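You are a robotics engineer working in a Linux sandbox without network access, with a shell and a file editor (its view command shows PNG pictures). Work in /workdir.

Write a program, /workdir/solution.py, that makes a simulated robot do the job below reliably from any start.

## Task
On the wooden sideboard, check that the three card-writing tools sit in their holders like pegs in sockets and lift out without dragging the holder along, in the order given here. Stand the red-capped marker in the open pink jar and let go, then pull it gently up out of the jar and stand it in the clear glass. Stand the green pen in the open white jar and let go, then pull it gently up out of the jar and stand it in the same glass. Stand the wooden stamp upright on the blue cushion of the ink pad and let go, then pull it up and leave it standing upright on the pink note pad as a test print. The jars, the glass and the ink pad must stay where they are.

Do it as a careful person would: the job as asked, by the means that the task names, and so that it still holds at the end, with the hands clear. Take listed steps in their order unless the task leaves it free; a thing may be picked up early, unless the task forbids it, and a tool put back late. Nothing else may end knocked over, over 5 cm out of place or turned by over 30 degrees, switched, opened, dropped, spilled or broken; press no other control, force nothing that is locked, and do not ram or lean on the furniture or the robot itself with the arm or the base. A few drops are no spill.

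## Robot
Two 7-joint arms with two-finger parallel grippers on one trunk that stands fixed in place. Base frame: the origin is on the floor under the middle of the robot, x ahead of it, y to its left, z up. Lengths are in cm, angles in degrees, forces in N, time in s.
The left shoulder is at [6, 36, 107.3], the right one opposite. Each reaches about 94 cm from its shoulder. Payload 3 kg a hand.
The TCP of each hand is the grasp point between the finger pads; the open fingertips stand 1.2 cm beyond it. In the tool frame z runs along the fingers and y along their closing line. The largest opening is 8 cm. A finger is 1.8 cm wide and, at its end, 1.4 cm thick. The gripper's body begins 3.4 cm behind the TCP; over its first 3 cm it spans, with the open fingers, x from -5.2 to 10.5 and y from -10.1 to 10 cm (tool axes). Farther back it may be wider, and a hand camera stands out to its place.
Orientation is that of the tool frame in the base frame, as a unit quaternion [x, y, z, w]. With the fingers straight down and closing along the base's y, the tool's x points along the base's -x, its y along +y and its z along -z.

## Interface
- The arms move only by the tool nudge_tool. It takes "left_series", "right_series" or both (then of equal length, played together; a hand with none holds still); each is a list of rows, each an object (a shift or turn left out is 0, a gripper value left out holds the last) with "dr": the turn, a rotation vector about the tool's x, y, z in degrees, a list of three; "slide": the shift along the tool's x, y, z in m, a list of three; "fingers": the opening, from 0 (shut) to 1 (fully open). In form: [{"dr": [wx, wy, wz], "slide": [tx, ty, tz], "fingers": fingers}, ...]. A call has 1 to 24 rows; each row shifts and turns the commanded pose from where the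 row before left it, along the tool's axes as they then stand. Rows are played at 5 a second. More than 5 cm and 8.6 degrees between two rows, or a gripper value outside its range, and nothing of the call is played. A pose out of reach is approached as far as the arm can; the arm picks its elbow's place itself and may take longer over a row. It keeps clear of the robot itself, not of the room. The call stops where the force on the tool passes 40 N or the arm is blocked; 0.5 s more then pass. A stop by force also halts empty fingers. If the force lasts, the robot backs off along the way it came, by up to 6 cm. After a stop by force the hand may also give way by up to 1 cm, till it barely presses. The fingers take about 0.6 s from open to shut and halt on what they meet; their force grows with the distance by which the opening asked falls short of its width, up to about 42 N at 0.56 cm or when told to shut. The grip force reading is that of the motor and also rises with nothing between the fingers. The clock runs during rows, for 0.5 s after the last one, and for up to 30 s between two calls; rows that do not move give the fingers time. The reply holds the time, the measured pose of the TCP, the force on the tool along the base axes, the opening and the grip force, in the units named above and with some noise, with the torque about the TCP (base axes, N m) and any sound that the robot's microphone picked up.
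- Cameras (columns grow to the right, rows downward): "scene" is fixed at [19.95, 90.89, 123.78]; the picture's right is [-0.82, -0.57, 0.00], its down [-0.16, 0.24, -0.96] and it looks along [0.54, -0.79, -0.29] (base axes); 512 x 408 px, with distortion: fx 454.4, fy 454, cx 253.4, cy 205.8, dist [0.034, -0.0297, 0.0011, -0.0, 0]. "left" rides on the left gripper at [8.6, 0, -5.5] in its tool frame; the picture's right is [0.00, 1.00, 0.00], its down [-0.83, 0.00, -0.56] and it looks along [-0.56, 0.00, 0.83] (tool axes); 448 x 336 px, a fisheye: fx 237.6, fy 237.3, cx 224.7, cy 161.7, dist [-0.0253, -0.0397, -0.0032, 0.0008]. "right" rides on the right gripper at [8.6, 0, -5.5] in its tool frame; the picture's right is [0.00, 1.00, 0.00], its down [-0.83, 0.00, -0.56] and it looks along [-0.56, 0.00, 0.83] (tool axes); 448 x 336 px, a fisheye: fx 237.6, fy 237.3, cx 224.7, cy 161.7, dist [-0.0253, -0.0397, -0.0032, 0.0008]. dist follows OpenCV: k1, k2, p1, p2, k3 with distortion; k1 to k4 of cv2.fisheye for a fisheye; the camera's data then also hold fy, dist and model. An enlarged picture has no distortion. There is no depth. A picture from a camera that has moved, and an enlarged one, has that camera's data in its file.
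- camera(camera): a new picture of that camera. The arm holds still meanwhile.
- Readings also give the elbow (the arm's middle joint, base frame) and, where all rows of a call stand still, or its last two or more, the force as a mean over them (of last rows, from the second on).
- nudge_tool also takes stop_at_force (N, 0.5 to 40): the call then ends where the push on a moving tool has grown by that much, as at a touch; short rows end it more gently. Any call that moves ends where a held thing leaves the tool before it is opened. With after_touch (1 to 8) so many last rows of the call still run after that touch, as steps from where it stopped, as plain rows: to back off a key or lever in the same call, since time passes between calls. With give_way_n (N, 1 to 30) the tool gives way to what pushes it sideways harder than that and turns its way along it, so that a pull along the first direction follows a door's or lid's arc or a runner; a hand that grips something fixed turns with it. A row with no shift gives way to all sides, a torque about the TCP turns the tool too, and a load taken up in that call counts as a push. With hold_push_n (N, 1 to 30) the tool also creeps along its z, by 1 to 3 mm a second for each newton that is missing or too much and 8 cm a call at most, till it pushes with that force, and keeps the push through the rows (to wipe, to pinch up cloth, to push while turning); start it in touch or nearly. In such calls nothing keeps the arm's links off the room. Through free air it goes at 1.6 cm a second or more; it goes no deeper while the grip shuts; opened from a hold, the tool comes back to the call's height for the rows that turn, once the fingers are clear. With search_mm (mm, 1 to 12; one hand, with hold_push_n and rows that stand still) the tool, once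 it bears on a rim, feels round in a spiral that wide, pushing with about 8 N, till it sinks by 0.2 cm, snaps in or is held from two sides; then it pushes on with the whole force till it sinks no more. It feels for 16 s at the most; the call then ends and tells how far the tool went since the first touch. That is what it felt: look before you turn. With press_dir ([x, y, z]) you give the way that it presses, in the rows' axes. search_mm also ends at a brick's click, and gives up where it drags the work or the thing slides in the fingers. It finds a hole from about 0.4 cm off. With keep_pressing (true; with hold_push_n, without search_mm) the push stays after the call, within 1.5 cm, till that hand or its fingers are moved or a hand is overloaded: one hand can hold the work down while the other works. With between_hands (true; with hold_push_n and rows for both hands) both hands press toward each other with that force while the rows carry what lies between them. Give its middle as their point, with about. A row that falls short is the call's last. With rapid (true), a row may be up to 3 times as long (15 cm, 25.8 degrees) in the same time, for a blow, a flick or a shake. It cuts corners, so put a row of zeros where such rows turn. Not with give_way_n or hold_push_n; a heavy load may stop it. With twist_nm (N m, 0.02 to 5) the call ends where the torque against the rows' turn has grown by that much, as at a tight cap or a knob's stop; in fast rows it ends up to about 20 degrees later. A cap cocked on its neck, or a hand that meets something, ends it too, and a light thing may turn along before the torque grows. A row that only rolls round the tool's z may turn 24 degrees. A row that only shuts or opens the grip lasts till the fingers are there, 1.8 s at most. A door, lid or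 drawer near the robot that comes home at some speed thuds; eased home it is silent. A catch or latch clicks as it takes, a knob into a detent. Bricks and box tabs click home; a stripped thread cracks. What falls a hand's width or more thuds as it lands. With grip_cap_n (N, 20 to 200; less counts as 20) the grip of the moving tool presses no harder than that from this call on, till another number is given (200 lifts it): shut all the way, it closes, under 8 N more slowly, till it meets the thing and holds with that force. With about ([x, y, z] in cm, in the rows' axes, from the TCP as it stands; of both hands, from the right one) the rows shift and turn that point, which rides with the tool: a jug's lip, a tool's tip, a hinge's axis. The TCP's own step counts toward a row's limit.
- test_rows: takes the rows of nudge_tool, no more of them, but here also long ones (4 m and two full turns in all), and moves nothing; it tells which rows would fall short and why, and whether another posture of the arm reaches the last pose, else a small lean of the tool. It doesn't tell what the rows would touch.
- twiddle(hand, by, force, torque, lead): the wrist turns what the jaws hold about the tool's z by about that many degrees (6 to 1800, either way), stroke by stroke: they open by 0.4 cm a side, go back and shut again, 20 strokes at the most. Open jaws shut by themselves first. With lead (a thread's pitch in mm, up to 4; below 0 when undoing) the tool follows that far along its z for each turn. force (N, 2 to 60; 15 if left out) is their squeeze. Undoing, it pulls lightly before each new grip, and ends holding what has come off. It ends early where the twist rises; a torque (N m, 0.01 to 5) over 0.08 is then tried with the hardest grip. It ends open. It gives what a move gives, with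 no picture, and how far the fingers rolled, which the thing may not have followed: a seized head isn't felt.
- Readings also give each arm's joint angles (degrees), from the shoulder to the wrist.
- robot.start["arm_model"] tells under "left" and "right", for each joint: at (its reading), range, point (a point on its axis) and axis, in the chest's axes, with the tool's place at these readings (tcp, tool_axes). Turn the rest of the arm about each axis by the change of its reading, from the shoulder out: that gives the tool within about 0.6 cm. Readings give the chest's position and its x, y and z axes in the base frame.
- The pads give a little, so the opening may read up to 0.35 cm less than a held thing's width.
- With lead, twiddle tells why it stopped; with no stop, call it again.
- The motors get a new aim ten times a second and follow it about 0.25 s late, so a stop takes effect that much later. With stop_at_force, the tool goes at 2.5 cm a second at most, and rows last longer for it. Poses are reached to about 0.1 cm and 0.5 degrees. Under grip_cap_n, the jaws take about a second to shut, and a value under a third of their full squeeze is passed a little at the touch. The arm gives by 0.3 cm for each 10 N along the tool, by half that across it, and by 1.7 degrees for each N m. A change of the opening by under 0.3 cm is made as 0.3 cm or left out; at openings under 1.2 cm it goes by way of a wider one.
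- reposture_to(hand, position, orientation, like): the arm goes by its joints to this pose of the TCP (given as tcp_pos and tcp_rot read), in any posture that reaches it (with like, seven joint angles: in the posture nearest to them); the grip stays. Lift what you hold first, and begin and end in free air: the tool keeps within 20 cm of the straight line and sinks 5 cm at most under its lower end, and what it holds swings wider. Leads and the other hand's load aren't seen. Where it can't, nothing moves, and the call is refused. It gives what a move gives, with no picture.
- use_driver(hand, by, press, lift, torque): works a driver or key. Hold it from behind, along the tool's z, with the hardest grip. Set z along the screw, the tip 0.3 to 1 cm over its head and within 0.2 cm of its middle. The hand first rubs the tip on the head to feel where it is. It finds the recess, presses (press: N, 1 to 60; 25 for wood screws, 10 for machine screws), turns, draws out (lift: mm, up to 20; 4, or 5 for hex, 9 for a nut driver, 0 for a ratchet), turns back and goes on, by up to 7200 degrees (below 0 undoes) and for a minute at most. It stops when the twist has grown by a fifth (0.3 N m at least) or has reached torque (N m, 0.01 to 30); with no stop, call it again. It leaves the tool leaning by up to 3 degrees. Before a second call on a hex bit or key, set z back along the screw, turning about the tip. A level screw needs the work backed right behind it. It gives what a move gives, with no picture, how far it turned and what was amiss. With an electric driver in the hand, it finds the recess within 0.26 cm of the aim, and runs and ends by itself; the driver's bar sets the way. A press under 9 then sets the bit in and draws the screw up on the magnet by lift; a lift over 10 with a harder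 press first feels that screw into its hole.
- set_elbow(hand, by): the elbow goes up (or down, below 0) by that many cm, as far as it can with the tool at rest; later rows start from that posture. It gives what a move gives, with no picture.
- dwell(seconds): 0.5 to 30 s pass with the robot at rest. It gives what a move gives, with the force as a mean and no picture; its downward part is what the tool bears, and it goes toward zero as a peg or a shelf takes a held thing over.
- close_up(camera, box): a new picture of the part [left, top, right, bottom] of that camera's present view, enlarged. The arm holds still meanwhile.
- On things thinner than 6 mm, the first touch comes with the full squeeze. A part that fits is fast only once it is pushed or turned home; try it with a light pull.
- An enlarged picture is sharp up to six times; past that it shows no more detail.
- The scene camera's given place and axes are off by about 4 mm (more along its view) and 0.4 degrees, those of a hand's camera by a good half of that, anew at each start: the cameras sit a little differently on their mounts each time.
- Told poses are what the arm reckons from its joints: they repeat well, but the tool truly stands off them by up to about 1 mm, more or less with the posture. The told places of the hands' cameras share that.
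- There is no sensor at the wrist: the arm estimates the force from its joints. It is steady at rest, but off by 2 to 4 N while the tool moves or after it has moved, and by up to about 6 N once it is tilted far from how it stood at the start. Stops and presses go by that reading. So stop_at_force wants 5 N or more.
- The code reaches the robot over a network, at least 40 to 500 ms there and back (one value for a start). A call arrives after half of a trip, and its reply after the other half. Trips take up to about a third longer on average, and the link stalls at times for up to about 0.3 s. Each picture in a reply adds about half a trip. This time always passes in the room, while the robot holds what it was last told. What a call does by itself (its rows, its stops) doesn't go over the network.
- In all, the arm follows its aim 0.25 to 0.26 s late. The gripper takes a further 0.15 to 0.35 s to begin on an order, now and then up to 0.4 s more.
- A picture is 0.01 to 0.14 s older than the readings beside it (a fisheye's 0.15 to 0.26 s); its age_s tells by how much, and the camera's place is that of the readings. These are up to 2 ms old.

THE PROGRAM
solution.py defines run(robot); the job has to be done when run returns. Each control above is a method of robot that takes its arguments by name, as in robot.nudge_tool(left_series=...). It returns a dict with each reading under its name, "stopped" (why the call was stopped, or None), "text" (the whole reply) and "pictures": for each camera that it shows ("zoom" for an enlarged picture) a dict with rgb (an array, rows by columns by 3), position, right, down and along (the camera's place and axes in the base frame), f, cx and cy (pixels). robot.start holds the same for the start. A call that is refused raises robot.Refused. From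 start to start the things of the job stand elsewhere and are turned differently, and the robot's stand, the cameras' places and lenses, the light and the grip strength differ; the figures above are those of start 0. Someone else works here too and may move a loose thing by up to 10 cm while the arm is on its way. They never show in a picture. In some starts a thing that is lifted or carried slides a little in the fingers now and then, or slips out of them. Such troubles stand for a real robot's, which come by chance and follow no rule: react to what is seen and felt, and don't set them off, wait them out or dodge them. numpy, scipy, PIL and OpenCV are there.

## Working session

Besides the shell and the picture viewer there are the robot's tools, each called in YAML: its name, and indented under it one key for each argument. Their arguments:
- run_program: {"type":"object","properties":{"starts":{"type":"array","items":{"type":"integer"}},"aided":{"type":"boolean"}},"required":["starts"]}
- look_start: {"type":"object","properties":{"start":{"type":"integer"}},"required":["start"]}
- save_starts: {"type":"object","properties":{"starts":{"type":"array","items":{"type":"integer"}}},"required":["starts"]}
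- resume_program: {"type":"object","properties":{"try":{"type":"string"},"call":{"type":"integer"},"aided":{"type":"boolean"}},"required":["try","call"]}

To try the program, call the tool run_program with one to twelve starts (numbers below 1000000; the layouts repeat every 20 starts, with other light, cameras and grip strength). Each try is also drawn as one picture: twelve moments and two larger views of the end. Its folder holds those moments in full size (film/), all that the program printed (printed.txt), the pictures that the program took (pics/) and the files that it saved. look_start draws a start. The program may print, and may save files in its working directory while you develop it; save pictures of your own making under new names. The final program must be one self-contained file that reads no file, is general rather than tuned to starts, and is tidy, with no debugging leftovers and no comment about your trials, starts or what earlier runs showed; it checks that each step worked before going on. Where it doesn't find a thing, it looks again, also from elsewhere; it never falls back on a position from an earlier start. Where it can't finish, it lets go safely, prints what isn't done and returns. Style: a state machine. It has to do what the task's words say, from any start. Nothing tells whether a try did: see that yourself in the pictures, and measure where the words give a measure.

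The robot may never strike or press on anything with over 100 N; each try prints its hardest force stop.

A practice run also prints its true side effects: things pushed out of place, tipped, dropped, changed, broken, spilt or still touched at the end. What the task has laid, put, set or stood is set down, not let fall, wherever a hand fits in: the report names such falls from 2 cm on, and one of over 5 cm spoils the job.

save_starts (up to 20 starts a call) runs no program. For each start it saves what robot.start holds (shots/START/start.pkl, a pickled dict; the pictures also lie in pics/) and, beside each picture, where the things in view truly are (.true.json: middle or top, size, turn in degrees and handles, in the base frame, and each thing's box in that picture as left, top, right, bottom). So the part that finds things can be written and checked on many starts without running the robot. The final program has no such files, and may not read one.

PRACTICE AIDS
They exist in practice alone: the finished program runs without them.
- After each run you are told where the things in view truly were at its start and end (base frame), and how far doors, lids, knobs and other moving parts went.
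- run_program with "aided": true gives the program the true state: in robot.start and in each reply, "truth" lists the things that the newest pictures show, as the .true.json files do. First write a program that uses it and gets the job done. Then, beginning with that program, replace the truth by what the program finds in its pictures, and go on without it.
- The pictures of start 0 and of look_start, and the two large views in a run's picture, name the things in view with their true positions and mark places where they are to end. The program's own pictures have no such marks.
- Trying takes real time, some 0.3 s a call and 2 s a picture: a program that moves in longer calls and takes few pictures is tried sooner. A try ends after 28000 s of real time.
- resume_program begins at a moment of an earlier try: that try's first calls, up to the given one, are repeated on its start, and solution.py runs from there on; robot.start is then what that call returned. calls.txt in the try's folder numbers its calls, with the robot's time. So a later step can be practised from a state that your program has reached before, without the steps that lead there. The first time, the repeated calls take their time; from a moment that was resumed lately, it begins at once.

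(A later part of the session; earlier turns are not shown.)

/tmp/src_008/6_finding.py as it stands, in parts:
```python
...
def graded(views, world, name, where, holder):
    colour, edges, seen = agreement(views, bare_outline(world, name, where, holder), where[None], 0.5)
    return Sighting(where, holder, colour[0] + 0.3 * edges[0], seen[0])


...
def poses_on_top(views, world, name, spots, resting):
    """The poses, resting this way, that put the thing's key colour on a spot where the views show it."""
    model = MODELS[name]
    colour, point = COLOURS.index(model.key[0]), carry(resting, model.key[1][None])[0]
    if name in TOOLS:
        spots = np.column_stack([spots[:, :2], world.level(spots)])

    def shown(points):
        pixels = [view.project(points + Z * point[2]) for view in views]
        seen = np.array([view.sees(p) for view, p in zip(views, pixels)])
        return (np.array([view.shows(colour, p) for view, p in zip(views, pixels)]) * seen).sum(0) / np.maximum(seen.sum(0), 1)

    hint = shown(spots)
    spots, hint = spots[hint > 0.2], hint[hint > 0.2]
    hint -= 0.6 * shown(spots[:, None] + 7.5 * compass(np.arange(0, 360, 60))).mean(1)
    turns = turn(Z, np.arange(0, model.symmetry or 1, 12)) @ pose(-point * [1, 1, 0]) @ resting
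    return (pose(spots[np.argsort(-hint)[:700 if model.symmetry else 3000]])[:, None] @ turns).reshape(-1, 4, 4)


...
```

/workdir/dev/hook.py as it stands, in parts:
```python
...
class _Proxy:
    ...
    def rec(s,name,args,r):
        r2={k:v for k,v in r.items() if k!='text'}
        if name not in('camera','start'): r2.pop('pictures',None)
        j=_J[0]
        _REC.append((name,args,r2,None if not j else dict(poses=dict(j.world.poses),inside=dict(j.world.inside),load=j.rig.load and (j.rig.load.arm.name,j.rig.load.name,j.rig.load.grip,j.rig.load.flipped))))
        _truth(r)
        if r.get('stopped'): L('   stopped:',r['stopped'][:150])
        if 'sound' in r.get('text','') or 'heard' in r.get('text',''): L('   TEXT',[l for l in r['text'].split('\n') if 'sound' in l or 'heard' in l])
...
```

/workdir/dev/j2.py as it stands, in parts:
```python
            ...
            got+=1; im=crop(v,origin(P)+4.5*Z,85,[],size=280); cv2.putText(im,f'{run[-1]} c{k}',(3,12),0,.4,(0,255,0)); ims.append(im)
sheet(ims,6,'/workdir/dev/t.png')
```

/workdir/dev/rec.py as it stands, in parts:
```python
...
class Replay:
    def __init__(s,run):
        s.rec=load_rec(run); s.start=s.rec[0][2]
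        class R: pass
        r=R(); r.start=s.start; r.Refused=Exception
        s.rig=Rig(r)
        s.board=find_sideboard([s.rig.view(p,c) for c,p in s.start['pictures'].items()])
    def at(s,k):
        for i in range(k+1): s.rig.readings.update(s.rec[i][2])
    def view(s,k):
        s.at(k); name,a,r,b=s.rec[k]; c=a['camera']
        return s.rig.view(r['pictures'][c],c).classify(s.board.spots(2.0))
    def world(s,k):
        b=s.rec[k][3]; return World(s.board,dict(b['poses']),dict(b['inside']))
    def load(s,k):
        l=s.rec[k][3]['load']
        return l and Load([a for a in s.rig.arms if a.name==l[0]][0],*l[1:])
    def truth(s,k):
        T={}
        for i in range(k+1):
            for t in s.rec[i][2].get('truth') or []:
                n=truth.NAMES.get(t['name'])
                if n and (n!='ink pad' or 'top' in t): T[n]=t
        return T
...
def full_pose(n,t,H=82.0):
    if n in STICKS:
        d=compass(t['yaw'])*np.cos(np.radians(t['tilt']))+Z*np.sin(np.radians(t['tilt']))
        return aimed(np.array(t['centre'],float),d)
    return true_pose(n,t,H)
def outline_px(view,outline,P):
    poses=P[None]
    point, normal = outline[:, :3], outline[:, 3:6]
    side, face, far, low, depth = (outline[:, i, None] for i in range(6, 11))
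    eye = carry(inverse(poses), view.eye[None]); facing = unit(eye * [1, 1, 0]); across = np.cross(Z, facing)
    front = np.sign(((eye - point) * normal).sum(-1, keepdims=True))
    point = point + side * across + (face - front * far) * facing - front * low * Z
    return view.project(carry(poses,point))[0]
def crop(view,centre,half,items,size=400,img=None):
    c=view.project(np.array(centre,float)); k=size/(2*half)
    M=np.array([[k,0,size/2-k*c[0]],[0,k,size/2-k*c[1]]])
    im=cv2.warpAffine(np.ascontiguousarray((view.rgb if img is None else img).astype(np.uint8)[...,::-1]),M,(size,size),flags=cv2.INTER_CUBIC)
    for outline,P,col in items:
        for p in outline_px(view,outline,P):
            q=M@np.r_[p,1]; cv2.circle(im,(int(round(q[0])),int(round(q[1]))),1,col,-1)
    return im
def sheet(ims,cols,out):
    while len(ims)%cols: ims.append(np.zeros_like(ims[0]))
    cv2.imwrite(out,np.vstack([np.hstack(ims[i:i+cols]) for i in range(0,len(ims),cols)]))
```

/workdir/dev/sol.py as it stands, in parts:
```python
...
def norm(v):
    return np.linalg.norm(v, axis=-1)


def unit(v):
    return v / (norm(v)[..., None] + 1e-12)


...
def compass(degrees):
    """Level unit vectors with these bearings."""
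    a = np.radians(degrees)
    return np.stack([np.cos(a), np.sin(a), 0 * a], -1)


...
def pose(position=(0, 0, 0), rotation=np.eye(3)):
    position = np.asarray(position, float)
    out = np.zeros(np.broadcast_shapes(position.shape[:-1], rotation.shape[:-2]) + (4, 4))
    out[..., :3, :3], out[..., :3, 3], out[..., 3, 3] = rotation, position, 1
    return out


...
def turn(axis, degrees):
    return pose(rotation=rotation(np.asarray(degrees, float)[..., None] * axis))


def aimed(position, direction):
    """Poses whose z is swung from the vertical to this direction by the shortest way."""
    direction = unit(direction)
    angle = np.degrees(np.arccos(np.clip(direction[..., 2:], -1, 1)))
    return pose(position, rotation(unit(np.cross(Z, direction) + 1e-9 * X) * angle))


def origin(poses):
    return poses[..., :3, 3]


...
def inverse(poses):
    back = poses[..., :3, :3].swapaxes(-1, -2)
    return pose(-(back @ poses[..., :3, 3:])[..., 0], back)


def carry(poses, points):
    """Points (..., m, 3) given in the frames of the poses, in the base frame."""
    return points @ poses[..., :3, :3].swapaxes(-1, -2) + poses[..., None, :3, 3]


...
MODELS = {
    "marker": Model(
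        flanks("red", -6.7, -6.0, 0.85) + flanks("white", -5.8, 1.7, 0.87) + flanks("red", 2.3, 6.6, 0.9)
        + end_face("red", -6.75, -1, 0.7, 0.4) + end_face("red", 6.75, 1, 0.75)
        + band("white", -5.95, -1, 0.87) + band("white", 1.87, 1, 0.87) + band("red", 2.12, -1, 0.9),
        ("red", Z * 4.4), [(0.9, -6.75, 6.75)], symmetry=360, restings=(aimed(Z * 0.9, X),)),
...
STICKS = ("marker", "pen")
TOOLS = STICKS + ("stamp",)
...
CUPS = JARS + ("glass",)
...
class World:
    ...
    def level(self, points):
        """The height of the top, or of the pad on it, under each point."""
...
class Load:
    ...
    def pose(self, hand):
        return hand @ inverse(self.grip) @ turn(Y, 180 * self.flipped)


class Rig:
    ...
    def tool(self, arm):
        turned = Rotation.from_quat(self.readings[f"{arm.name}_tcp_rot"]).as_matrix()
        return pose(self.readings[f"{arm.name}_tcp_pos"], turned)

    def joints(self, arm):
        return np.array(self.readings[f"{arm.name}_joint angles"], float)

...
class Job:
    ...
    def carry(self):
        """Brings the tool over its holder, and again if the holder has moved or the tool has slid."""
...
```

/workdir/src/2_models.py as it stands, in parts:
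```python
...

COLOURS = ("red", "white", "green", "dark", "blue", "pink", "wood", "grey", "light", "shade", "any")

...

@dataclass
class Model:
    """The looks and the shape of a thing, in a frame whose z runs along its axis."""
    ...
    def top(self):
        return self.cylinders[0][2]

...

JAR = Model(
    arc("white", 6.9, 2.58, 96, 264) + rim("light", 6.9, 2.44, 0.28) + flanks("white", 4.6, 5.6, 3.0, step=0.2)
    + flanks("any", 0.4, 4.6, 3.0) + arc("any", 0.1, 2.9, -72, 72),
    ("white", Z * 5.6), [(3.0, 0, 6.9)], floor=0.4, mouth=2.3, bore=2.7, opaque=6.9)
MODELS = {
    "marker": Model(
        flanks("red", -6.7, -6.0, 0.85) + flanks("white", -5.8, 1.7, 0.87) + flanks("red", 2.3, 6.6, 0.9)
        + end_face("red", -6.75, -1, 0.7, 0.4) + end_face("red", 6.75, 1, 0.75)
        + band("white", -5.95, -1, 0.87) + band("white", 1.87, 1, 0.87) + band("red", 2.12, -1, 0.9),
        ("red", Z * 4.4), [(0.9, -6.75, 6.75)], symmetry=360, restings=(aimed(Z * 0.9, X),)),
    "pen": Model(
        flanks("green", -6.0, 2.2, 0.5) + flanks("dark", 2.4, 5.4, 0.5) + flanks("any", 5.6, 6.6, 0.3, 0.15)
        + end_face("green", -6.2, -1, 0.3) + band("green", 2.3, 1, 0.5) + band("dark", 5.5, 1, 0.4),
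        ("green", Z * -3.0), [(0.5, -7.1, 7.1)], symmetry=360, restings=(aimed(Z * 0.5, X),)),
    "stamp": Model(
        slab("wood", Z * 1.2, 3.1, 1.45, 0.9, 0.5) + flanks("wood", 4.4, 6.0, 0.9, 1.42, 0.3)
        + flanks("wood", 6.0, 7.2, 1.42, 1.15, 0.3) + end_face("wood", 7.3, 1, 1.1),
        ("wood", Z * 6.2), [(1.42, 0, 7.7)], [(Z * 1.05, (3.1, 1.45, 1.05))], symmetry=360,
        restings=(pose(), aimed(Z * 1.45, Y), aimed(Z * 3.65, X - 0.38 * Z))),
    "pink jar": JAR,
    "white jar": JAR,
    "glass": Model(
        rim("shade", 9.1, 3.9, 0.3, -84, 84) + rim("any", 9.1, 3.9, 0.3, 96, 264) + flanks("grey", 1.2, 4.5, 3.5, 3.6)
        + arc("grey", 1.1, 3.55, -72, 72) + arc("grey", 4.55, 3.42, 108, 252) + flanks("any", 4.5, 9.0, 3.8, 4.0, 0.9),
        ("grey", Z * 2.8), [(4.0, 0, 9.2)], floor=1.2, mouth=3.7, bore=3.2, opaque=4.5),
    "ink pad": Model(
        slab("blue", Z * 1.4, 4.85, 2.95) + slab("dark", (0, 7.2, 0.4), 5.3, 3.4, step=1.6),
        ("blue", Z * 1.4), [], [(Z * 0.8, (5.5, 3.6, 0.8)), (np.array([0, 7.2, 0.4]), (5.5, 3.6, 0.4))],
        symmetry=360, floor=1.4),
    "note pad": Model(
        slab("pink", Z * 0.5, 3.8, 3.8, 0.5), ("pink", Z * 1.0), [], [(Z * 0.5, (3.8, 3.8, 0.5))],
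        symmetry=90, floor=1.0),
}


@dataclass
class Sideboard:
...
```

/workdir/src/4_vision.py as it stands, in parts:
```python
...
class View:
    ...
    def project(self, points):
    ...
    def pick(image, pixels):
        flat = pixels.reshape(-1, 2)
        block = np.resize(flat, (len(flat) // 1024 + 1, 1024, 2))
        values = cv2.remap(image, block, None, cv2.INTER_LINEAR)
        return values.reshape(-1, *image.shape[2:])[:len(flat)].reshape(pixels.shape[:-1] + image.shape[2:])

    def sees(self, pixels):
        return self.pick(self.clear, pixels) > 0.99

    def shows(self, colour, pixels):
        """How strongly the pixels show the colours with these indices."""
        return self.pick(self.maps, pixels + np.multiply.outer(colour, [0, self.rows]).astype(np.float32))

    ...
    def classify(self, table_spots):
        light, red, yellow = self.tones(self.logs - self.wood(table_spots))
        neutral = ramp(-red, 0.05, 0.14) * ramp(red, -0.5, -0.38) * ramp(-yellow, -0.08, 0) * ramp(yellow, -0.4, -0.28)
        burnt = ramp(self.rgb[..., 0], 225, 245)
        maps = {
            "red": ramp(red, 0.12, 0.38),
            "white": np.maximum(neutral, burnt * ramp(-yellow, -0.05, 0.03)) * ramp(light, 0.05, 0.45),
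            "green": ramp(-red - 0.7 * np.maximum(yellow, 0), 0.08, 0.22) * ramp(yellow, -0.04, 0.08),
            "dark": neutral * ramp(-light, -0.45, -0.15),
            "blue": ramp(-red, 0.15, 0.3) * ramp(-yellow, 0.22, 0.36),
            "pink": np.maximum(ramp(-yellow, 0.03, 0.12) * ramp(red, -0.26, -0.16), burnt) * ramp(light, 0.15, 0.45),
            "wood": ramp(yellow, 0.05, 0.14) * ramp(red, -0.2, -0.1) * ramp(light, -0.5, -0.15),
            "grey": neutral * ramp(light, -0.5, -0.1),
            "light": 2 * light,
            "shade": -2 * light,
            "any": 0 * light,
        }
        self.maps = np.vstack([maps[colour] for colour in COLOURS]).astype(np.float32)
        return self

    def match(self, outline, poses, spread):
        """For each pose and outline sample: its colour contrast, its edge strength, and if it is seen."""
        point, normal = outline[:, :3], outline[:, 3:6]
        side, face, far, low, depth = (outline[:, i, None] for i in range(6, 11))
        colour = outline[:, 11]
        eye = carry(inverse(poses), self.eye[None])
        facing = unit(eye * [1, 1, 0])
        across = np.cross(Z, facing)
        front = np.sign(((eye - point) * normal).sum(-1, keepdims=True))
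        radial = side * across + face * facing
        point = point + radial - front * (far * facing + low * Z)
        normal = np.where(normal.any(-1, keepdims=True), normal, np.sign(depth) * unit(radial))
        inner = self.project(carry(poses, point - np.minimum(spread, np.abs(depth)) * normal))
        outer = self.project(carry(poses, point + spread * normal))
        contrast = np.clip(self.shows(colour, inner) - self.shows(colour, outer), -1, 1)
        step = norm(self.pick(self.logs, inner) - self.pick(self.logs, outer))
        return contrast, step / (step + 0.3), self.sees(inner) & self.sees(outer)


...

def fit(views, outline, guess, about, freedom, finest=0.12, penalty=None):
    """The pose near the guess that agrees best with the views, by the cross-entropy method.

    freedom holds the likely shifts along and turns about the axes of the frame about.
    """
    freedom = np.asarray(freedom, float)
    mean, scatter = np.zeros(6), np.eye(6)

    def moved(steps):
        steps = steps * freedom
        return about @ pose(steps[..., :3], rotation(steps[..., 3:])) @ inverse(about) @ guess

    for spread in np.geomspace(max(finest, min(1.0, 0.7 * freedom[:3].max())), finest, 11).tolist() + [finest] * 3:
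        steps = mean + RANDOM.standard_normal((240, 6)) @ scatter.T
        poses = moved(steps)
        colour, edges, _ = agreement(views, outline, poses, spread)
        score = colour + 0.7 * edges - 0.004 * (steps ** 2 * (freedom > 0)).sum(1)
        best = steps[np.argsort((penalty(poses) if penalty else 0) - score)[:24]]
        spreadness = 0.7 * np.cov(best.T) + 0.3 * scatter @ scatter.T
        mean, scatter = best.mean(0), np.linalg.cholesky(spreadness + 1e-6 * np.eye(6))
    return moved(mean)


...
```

```bash
cd /workdir/dev && cat > sh1.py <<'EOF'
from rec import *
# usage: sh1.py run k1,k2,...   full pictures with believed outlines
run=sys.argv[1]; R=Replay(run); ims=[]
for k in map(int,sys.argv[2].split(',')):
    R.at(k); c=R.rec[k][1]['camera']; v=R.rig.view(R.rec[k][2]['pictures'][c],c); w=R.world(min(k+1,len(R.rec)-1))
    im=cv2.resize(np.ascontiguousarray(v.rgb.astype(np.uint8)[...,::-1]),None,fx=1.25,fy=1.25,interpolation=cv2.INTER_CUBIC)[:420,:560].copy()
    items=list(w.poses.items()); ld=R.load(min(k+1,len(R.rec)-1))
    if ld: items.append((ld.name,ld.pose(R.rig.tool(ld.arm))))
    if len(sys.argv)<4:
      for n,P in items:
        for p in outline_px(v,MODELS[n].outline,P): cv2.circle(im,(int(p[0]*1.25),int(p[1]*1.25)),0,(0,255,0) if n in TOOLS else (255,255,0),-1)
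    cv2.putText(im,f'c{k}',(3,14),0,.5,(0,255,0)); ims.append(im)
sheet(ims,3,'/workdir/dev/t.png')
EOF
OMP_NUM_THREADS=1 python3 sh1.py 008_start1 44,47,52,326,337,362; cd ..; python3 - <<'EOF'
import pickle,sys
sys.path.insert(0,'dev')
R=pickle.load(open('runs/008_start1/rec.pkl','rb'))
for k in (309,311,312,313,326,337,362):
    print(k,R[k][0],[ {a:t[a] for a in t if a not in('box','name')} for t in R[k][2].get('truth') or [] if t['name']=='rubber stamp'], R[k][2].get('right_tcp_pos'))
EOF
```

```text
309 camera [{'centre': [72.3, -1.9, 94.8], 'size': [6.2, 2.9, 7.7], 'yaw': 176.0, 'tilt': 0, 'foot_top_z': [91.0, 98.7]}] None
311 reposture_to [{'centre': [81.2, -9.0, 96.6], 'size': [6.2, 2.9, 7.7], 'yaw': 151.0, 'tilt': 9, 'foot_top_z': [92.3, 100.9]}] [80.82, -8.89, 98.93]
312 reposture_to [{'centre': [65.0, 1.6, 84.1], 'size': [6.2, 2.9, 7.7], 'yaw': 167.0, 'tilt': 96, 'foot_top_z': [81.9, 86.3]}] [83.56, -2.5, 98.27]
313 nudge_tool [{'centre': [63.1, 3.2, 83.6], 'size': [6.2, 2.9, 7.7], 'yaw': 150.0, 'tilt': 95, 'foot_top_z': [81.5, 85.8]}] [83.53, -2.54, 98.3]
326 camera [{'centre': [63.1, 3.2, 83.6], 'size': [6.2, 2.9, 7.7], 'yaw': 150.0, 'tilt': 95, 'foot_top_z': [81.5, 85.8]}] None
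337 camera [{'centre': [63.0, 3.5, 92.6], 'size': [6.2, 2.9, 7.7], 'yaw': 149.0, 'tilt': 103, 'foot_top_z': [90.3, 94.9]}] None
362 camera [{'centre': [80.0, 8.0, 91.7], 'size': [6.2, 2.9, 7.7], 'yaw': -87.0, 'tilt': 88, 'foot_top_z': [88.2, 95.2]}] None
```

View /workdir/dev/t.png

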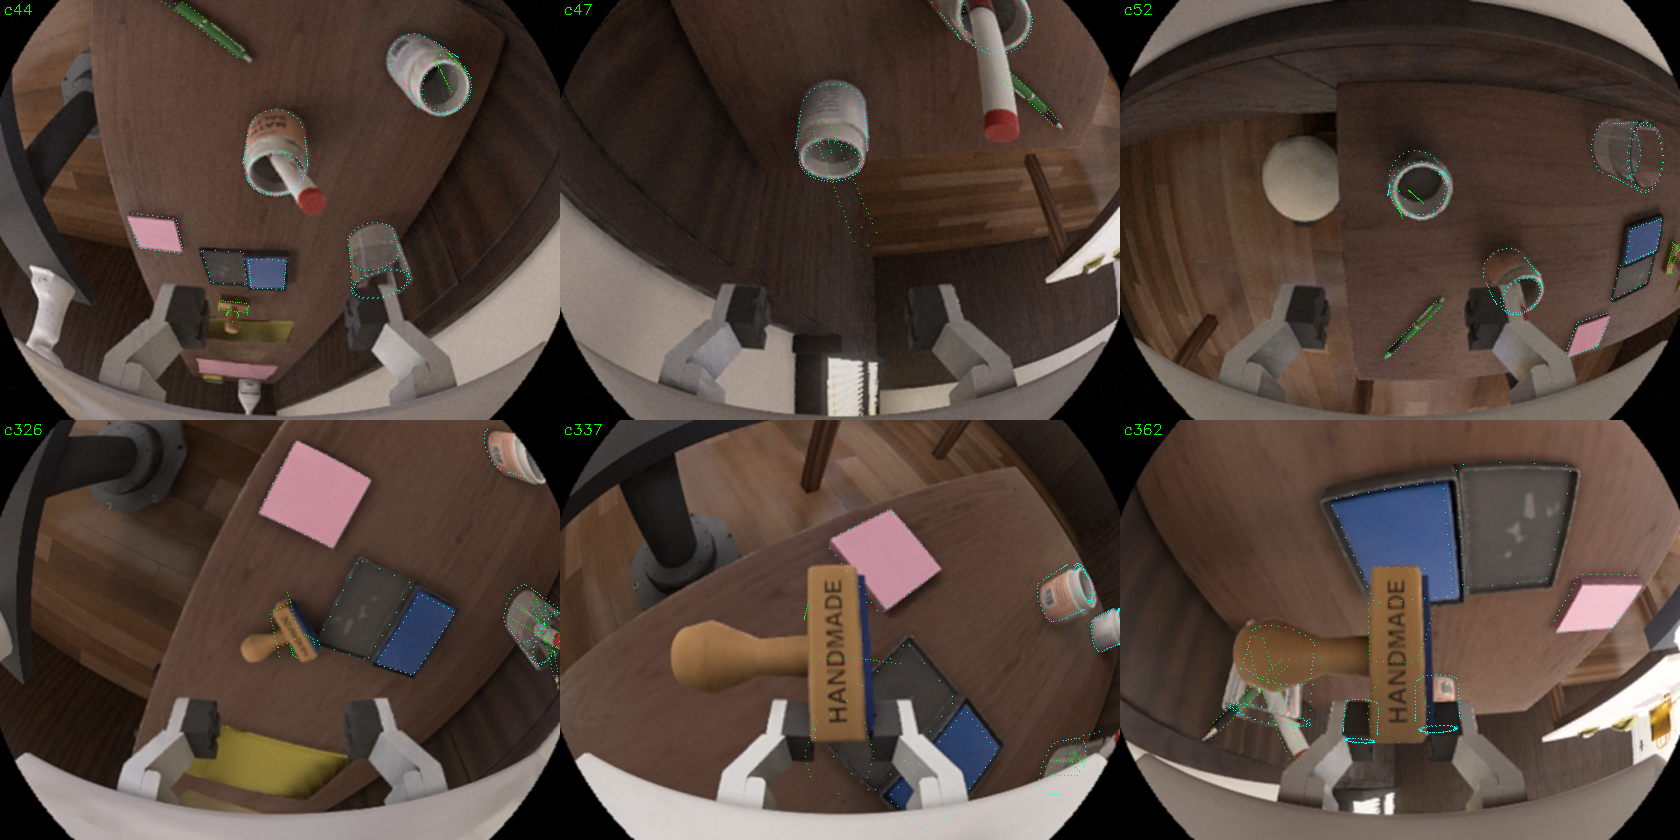

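```bash
cd /workdir && dev/lg 008_start6 160 235 165 | grep -v "note \(ink\|note\|stamp\|pink\|white\)" | head -48; echo .....; grep -n SETBACK runs/008_start2/log.txt | cut -c1-150; python3 - <<'EOF'
import pickle,sys
sys.path.insert(0,'dev')
from rec import *
R=Replay('008_start1'); R.at(372); a=R.rig.arms[1]
print(R.rig.joints(a), origin(R.rig.tool(a)), a.low,a.high)
print(R.rec[355][:2],R.rec[360][:2])
EOF
```

```text
 300.7 c161 note pen in white jar score 1.16 seen 3.0 blur 20 err [-0.4 -0.2 0. ] yaw -39/-32 slope -56/58
 300.7 c161 GRASP ('pen', 'glass') cpu 61
 306.6 c164 TRUTH pen moved 0.4 [86.1 27.7 88.5] -> [85.9 27.4 88.5] yaw -32.0 -38.0 tilt 60
 308.8 c164 width 0.94 plan err [-0.2 0.1 0.1] yaw -38/-38 slope -56/60
 308.8 c164 LIFT ('pen', 'glass') cpu 61
 315.1 c167 in hand w 0.94 before err [-0.1 0.2 0.1] yaw -52/-52 slope -66/72 | after err [ 0.2 -0.3 0. ] yaw -53/-52 slope -62/72 score 0.57 s5.1 b-26
 315.1 c168 CARRY ('pen', 'glass') cpu 63
 328.6 c173 in hand w 0.94 before err [ 0.3 -0.2 -0.3] yaw -115/174 slope -88/94 | after err [-0.4 0.1 -2.2] yaw 165/174 slope -82/94 score 0.86 s6.9 b-34
 328.6 c173 note glass score 1.13 seen 0.8 blur 34 err [ 0.6 -0.6 0. ]
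 328.6 c174 place 0.0 glass CARRY
 328.6 c174 CARRY ('pen', 'glass') cpu 66
 333.8 c178 in hand w 0.94 before err [-0.1 0.1 -2. ] yaw -124/-51 slope -88/89 | after err [ 0.8 -0.3 0.1] yaw -28/-51 slope -80/89 score 0.66 s5.0 b-24
 333.8 c179 place 0.0 glass CARRY
 333.8 c179 CARRY ('pen', 'glass') cpu 67
 339.3 c183 in hand w 0.94 before err [0.8 0.3 0. ] yaw -56/-105 slope -83/99 | after err [-0.3 -0.2 -1.7] yaw -119/-105 slope -75/99 score 0.77 s6.6 b-36
 339.3 c183 note glass score 0.81 seen 0.7 blur 33 err [0.2 0.1 0. ]
 339.3 c184 place 0.4 glass CARRY
 339.3 c184 CARRY ('pen', 'glass') cpu 68
 344.9 c188 in hand w 0.94 before err [ 0.1 0.2 -1.8] yaw 64/6 slope -88/84 | after err [ 0.3 -0.2 -1.1] yaw 168/6 slope -88/84 score 0.80 s5.9 b-38
 344.9 c189 place 0.1 glass SET_DOWN
 344.9 c189 SET_DOWN ('pen', 'glass') cpu 70
 362.8 c195 !!! SETBACK SET_DOWN the pen didn't come to rest where it should (-1.2 cm short, touch: False)
 362.8 c195 RECOVER ('pen', 'glass') cpu 70
 363.6 c197 in hand w 0.94 before err [ 0.3 -0.2 -1.1] yaw 56/10 slope -88/81 | after err [ 0.2 0.1 -2.8] yaw 32/10 slope -86/81 score 0.89 s7.6 b-36
 363.6 c198 CARRY ('pen', 'glass') cpu 71
 372.0 c202 note glass score 0.59 seen 1.0 blur inf err [ 4.2 -13.5 0. ]
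 378.1 c206 note glass score 1.02 seen 1.9 blur inf err [-0.1 -0.3 0. ]
 383.8 c210 note glass score 1.05 seen 1.6 blur inf err [-0.4 -0.1 0. ]
 383.8 c210 note glass score 1.04 seen 1.6 blur 34 err [-0.4 -0.1 0. ]
 383.8 c210 measured glass True
 392.1 c214 in hand w 0.94 before err [ 0. 0.1 -2.7] yaw 55/8 slope -88/84 | after err [ 0. 0.2 -2.9] yaw 51/8 slope -87/84 score 0.93 s7.8 b-35
 392.1 c215 place 0.1 glass SET_DOWN
 392.1 c215 SET_DOWN ('pen', 'glass') cpu 77
 409.9 c221 !!! SETBACK SET_DOWN the pen didn't come to rest where it should (-1.1 cm short, touch: False)
 409.9 c221 RECOVER ('pen', 'glass') cpu 77
 410.7 c223 in hand w 0.94 before err [-0. 0.1 -3. ] yaw 62/-1 slope -88/85 | after err [-0.1 0.1 -3.9] yaw 92/-1 slope -88/85 score 0.93 s8.7 b-36
 410.7 c224 CARRY ('pen', 'glass') cpu 78
 413.3 c225 !!! SETBACK CARRY reposture_to was refused: it found no way there; nothing moved
 413.3 c225 RECOVER ('pen', 'glass') cpu 78
 414.2 c227 in hand w 0.94 before err [-0.3 -1.4 -3.6] yaw -102/-86 slope -68/101 | after err [-0.5 -1.6 -4.2] yaw -102/-86 slope -67/101 score 0.98 s9.4 b-36
 414.2 c228 CARRY ('pen', 'glass') cpu 79
 414.2 c228 !!! SETBACK CARRY reposture_to was refused: it found no way there; nothing moved
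 414.2 c228 RECOVER ('pen', 'glass') cpu 79
 416.1 c230 in hand w 0.94 before err [-0.6 -1.7 -4.2] yaw -102/-87 slope -67/101 | after err [-0.6 -1.8 -4.4] yaw -100/-87 slope -68/101 score 1.00 s9.6 b-36
 416.1 c231 CARRY ('pen', 'glass') cpu 79
 416.1 c231 !!! SETBACK CARRY reposture_to was refused: it found no way there; nothing moved
 416.1 c231 RECOVER ('pen', 'glass') cpu 80
 418.0 c233 in hand w 0.94 before err [-0.5 -1.8 -4.5] yaw -100/-86 slope -68/101 | after err [-0.6 -1.9 -4.7] yaw -101/-86 slope -67/101 score 1.00 s9.8 b-36
.....
88: 131.9 c67  !!! SETBACK SET_DOWN the marker didn't come to rest where it should (0.0 cm short, touch: True)
102: 160.8 c85  !!! SETBACK SET_DOWN the marker didn't come to rest where it should (0.1 cm short, touch: True)
116: 188.8 c103 !!! SETBACK SET_DOWN the marker didn't come to rest where it should (0.1 cm short, touch: True)
[ 23.8  68.1  15.4  24.9   6.1  76.8 -60.9] [ 76.9    8.48 100.75] [-164.  -99. -164.    6. -164.  -33. -209.] [164.  99. 164. 174. 164. 179. 119.]
('reposture_to', {'hand': 'right', 'position': [80.09533528647688, 7.411056996754009, 106.69197625014982], 'like': [17.100575792994434, 61.760345074423284, 19.186614240330652, 34.507174030459595, 20.762820584819238, 66.00270311311867, -75.58296322056063], 'orientation': [0.683015223862368, -0.6407328018526096, -0.2216527588775944, -0.2717015551745975]}) ('reposture_to', {'hand': 'right', 'position': [72.70627976784156, 13.848288448395287, 102.52416000287276], 'like': [23.876183587297277, 55.2570150988148, 16.498128252840107, 47.88776719112514, 13.809836302907541, 64.6422347382619, -68.21131219623507], 'orientation': [0.7160802279203526, -0.6501707986027188, -0.18560579059581148, -0.17337107695097997]})
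```

```bash
cd /workdir/dev && OMP_NUM_THREADS=1 python3 sh1.py 008_start6 167,173,188,197,214,227 raw; cd ..; dev/lg 008_start2 62 67 150; python3 - <<'EOF'
import pickle,sys
sys.path.insert(0,'dev')
from rec import *
R=Replay('008_start6')
for k in (224,225,228):
    R.at(k); a=R.rig.arms[0]; print(k,R.rec[k][0],R.rig.joints(a), origin(R.rig.tool(a)))
EOF
grep -n -i "refus" runs/008_start6/calls.txt | head -5 | cut -c1-400
```

```text
 122.9 c64 stopped: row 12 (left hand): the force on the tool changed by as much as was asked
 126.0 c65 note glass score 1.01 seen 0.9 blur 23 err [-0.9 -0.5 0. ]
 126.0 c66 note glass score 0.88 seen 0.8 blur inf err [-0.6 -4. 0. ]
 131.9 c67 !!! SETBACK SET_DOWN the marker didn't come to rest where it should (0.0 cm short, touch: True)
 131.9 c67 RECOVER ('marker', 'glass') cpu 27
224 camera [   4.3   47.    11.5   59.   -10.3   38.9 -179.9] [ 91.34  18.93 108.98]
225 reposture_to [ 4.900e+00  4.160e+01  1.490e+01  5.590e+01  1.000e-01  4.750e+01
 -1.588e+02] [ 88.38  14.12 117.94]
228 camera [ 5.000e+00  4.180e+01  1.490e+01  5.470e+01 -1.000e-01  4.840e+01
 -1.587e+02] [ 88.41  14.08 118.52]
```

View /workdir/dev/t.png

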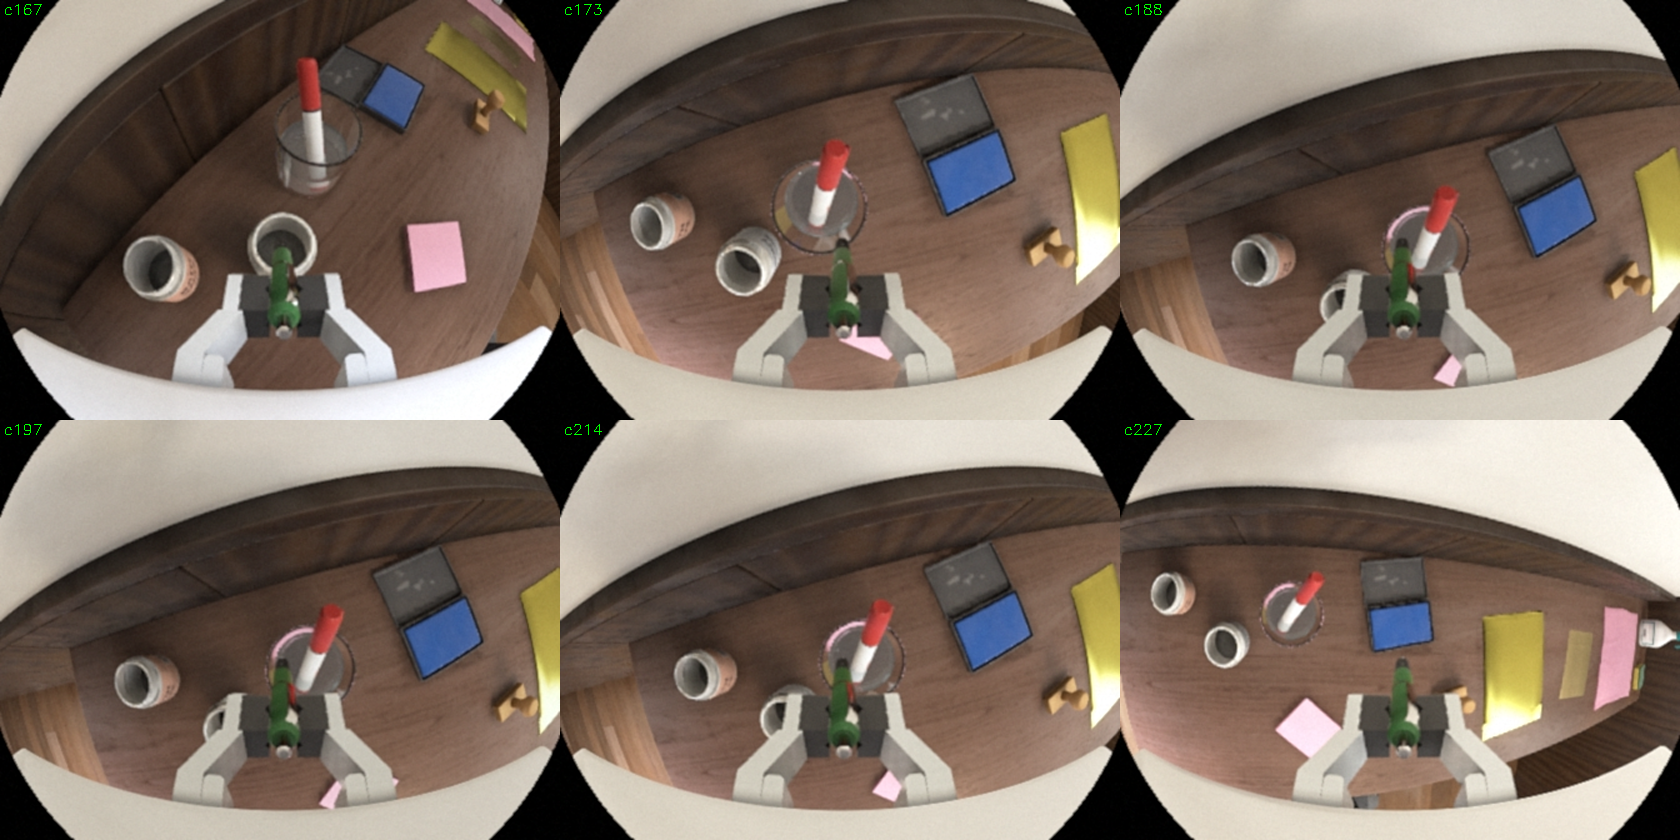

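```bash
cd /workdir && python3 - <<'EOF'
p='src/2_models.py'; s=open(p).read()
old=s[s.index('COLOURS = '):s.index('@dataclass\nclass Model:')]
new='''COLOURS = ("red", "white", "green", "dark", "blue", "pink", "wood", "grey", "light", "any")
FIXED, FACING, MIRRORED = range(3)


def edge(colour, point, along, depth, radius=0.0, half=(0, 0, 0), frame=FIXED):
    """One sample of an outline. Seen from the camera, the colour lies left of along, up to the given depth.

    The outline of a solid depends on where it is seen from. So the point is pushed outward by a
    radius, or to the corner of a box with these half sizes. A FACING sample is given with x toward
    the camera; so is a MIRRORED one, but with x away from a camera that lies below it.
    """
    return [*point, *along, *half, radius, depth, frame, COLOURS.index(colour)]


def midpoints(low, high, step):
    count = max(1, round((high - low) / step))
    return low + (np.arange(count) + 0.5) * (high - low) / count


def flanks(colour, bottom, top, radius, top_radius=None, step=0.5):
    """Both sides of a cylinder or cone about z."""
    heights = midpoints(bottom, top, step)
    radii = np.interp(heights, (bottom, top), (radius, top_radius or radius))
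    return [edge(colour, Z * height, Z * sign, r, r) for height, r in zip(heights, radii) for sign in (-1, 1)]


def arc(colour, height, radius, first, last, step=12, depth=2.0, sense=1, frame=MIRRORED):
    """A part of a circle about z, between two angles from the way to the camera."""
    return [edge(colour, radius * compass(angle) + Z * height, sense * compass(angle + 90), depth, frame=frame)
            for angle in midpoints(first, last, step)]


def end_face(colour, height, outward, radius, depth=2.0):
    return arc(colour, height, radius, 90 * outward + 15, 90 * outward + 165, 30, depth)


def band(colour, height, outward, radius):
    """Where a colour ends along a cylinder."""
    return arc(colour, height, radius, -45, 45, 30, sense=-outward, frame=FACING)


def rim(colour, height, radius, width):
    """A thin line round z that stands out against both of its sides."""
    return [sample for sense in (1, -1)
            for sample in arc(colour, height, radius + sense * width / 2, 0, 360, 12, width / 2, sense)]


def dome(colour, height, radius):
    """The upper half of a ball."""
    return [edge(colour, Z * height, np.sin(a) * unit(Z - X) - np.cos(a) * Y, radius, radius, frame=MIRRORED)
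            for a in np.radians(midpoints(-90, 90, 15))]


def block(colour, centre, half, step=0.8):
    """The outline of a box; with no thickness, that of its top."""
    return [edge(colour, centre + offset * along, sign * along, min(half[:2]), half=half * (1 - along))
            for along, reach in zip((X, Y, Z), half) if reach
            for offset in midpoints(-reach, reach, step) for sign in (-1, 1)]


'''
s=s.replace(old,new)
s=s.replace("90 * outward + 15, 90 * outward + 165","90 * outward + 15, 90 * outward + 165")
old=s[s.index('JAR = Model('):s.index('@dataclass\nclass Sideboard')]
new='''JAR = Model(
    arc("white", 6.9, 2.58, 90, 270) + rim("light", 6.9, 2.44, 0.28) + flanks("white", 4.6, 5.6, 3.0, step=0.2)
    + flanks("any", 0.4, 4.6, 3.0) + arc("any", 0.1, 2.9, -78, 78),
    ("white", Z * 5.6), [(3.0, 0, 6.9)], floor=0.4, mouth=2.3, bore=2.7, opaque=6.9)
MODELS = {
    "marker": Model(
        flanks("red", -6.7, -6.0, 0.85) + flanks("white", -5.8, 1.7, 0.87) + flanks("red", 2.3, 6.6, 0.9)
        + end_face("red", -6.75, -1, 0.78, 0.4) + end_face("red", 6.72, 1, 0.82)
        + band("white", -5.95, -1, 0.87) + band("white", 1.87, 1, 0.87) + band("red", 2.12, -1, 0.9),
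        ("red", Z * 4.4), [(0.9, -6.75, 6.75)], symmetry=360, restings=(aimed(Z * 0.9, X),)),
    "pen": Model(
        flanks("green", -6.0, 2.2, 0.5) + flanks("dark", 2.4, 5.4, 0.5) + flanks("any", 5.6, 6.6, 0.3, 0.15)
        + end_face("green", -6.2, -1, 0.42) + band("green", 2.3, 1, 0.5) + band("dark", 5.5, 1, 0.4),
        ("green", Z * -3.0), [(0.5, -7.1, 7.1)], symmetry=360, restings=(aimed(Z * 0.5, X),)),
    "stamp": Model(
        block("wood", Z * 1.2, (3.1, 1.45, 0.9), 0.5) + flanks("wood", 2.9, 4.7, 0.7)
        + flanks("wood", 4.7, 6.0, 0.7, 1.42, 0.4) + dome("wood", 6.25, 1.42),
        ("wood", Z * 6.2), [(1.42, 0, 7.7)], [(Z * 1.05, (3.1, 1.45, 1.05))], symmetry=360,
        restings=(pose(), aimed(Z * 1.45, Y), aimed(Z * 3.65, X - 0.38 * Z))),
    "pink jar": JAR,
    "white jar": JAR,
    "glass": Model(
        rim("any", 9.1, 3.9, 0.3) + flanks("grey", 1.2, 4.5, 3.5, 3.6) + flanks("any", 4.5, 9.0, 3.8, 4.0, 0.9)
        + arc("grey", 1.1, 3.55, -78, 78) + arc("grey", 4.55, 3.42, 102, 258),
        ("grey", Z * 2.8), [(4.0, 0, 9.2)], floor=1.2, mouth=3.7, bore=3.2, opaque=4.5),
    "ink pad": Model(
        block("blue", Z * 1.4, (4.85, 2.95, 0)) + block("dark", np.array([0, 7.2, 0.4]), (5.3, 3.4, 0), 1.6),
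        ("blue", Z * 1.4), [], [(Z * 0.8, (5.5, 3.6, 0.8)), (np.array([0, 7.2, 0.4]), (5.5, 3.6, 0.4))],
        symmetry=360, floor=1.4),
    "note pad": Model(
        block("pink", Z * 0.5, (3.8, 3.8, 0.5)), ("pink", Z * 1.0), [], [(Z * 0.5, (3.8, 3.8, 0.5))],
        symmetry=90, floor=1.0),
}


'''
s=s.replace(old,new)
open(p,'w').write(s)

p='src/4_vision.py'; s=open(p).read()
s=s.replace('''            "shade": -2 * light,\n''','')
old=s[s.index('    def match(self'):s.index('def fit(views')]
new='''    def trace(self, outline, poses):
        """The outline's points and outward normals at these poses, and how little each is foreshortened."""
        point, along, half, radius, _, frame, _ = np.split(outline, [3, 6, 9, 10, 11, 12], 1)
        eye = carry(inverse(poses), self.eye[None])
        facing = unit(eye * [1, 1, 0])
        forward = facing * np.where((frame == MIRRORED) & (eye[..., 2:] < point[:, 2:]), -1, 1)
        point, along = (np.where(frame == FIXED, v, v[:, :1] * forward + v[:, 1:2] * np.cross(Z, facing) + v * Z)
                        for v in (point, along))
        normal = np.cross(along, unit(eye - point))
        point = point + radius * unit(normal) + half * np.sign(normal)
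        return carry(poses, point), unit(normal) @ poses[:, :3, :3].swapaxes(1, 2), norm(normal)

    def match(self, outline, poses, spread):
        """For each pose and outline sample: its colour contrast, its edge strength, its weight, and if it is seen."""
        depth, colour = outline[:, 10, None], outline[:, 12]
        point, normal, weight = self.trace(outline, poses)
        inner, outer = self.project(point - np.minimum(spread, depth) * normal), self.project(point + spread * normal)
        contrast = np.clip(self.shows(colour, inner) - self.shows(colour, outer), -1, 1)
        step = norm(self.pick(self.logs, inner) - self.pick(self.logs, outer))
        return contrast, step / (step + 0.3), weight, self.sees(inner) & self.sees(outer)


def agreement(views, outline, poses, spread):
    """How well the outline at each pose agrees with the views: in colour, in edges, and how much is seen."""
    contrast, edges, weight, seen = map(np.array, zip(*(view.match(outline, poses, spread) for view in views)))

    def mean(values, chosen):
        weights = weight * seen * chosen
        return (values * weights).sum((0, 2)) / np.maximum(weights.sum((0, 2)), 0.45 * chosen.sum() + 1e-9)

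    colours = outline[:, 12]
    return (mean(contrast, colours != COLOURS.index("any")), mean(edges, colours >= 0),
            ((weight * seen).sum(2) / weight.sum(2)).sum(0))


'''
s=s.replace(old,new)
open(p,'w').write(s)

p='src/6_finding.py'; s=open(p).read()
s=s.replace('''    if name in TOOLS:
        spots = np.column_stack([spots[:, :2], world.level(spots)])
''','''    if name in CUPS:
        return pose(spots)
    if name in TOOLS:
        spots = np.column_stack([spots[:, :2], world.level(spots)])
''')
s=s.replace("[:700 if model.symmetry else 3000]","[:700]").replace("model.symmetry or 1, 12","model.symmetry, 12")
open(p,'w').write(s)
p='dev/rec.py'; s=open(p).read()
old=s[s.index('def outline_px'):s.index('def crop(')]
s=s.replace(old,'''def outline_px(view,outline,P): return view.project(view.trace(outline,P[None])[0][0])
''')
open(p,'w').write(s)
EOF
cd dev; cat > j5.py <<'EOF'
from rec import *
ims=[]
def show(run,k,n,half,P=None):
    R=Replay(run); v=R.view(k); T=R.truth(k)
    P=full_pose(n,T[n]) if P is None else P(R,v)
    if n in STICKS and graded([v],R.world(k),n,P,None).score<graded([v],R.world(k),n,P@turn(Y,180),None).score: P=P@turn(Y,180)
    pt,nm,wt=v.trace(MODELS[n].outline,P[None]); c=pt[0].mean(0)
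    im=crop(v,c,half,[],size=400); cc=v.project(c); kk=200/half
    for a,b,w in zip(v.project(pt[0]),v.project(pt[0]+0.25*nm[0]*wt[0][:,None]),wt[0]):
        a,b=((a-cc)*kk+200).astype(int),((b-cc)*kk+200).astype(int); cv2.line(im,tuple(map(int,a)),tuple(map(int,b)),(0,255,0),1); cv2.circle(im,tuple(map(int,a)),1,(255,255,0),-1)
    ims.append(im); print(n,graded([v],R.world(k),n,P,None))
show('008_start1',44,'marker',60); show('008_start1',304,'stamp',90); show('008_start1',300,'stamp',50); show('008_start1',309,'stamp',130,lambda R,v:R.load(309).pose(R.rig.tool(R.load(309).arm)))
show('008_start6',131,'pen',70); show('008_start3',12,'marker',80); show('008_start3',10,'glass',80); show('008_start1',326,'note pad',60)
sheet(ims,4,'t.png')
EOF
OMP_NUM_THREADS=1 python3 j5.py | grep -o "^[a-z ]* Sight\|score=[^,]*, seen=.*"
```

```text
marker Sight
score=np.float64(0.4458816072597368), seen=np.float64(1.0))
stamp Sight
score=np.float64(0.9949765115155458), seen=np.float64(1.0))
stamp Sight
score=np.float64(0.9053781086334121), seen=np.float64(1.0))
stamp Sight
score=np.float64(0.9627918932905574), seen=np.float64(0.850541543192871))
pen Sight
score=np.float64(0.12303048275731408), seen=np.float64(1.0))
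marker Sight
score=np.float64(1.2059368794735854), seen=np.float64(1.0))
glass Sight
score=np.float64(1.1427210699797474), seen=np.float64(1.0))
note pad Sight
score=np.float64(1.2603422549389331), seen=np.float64(1.0))
```

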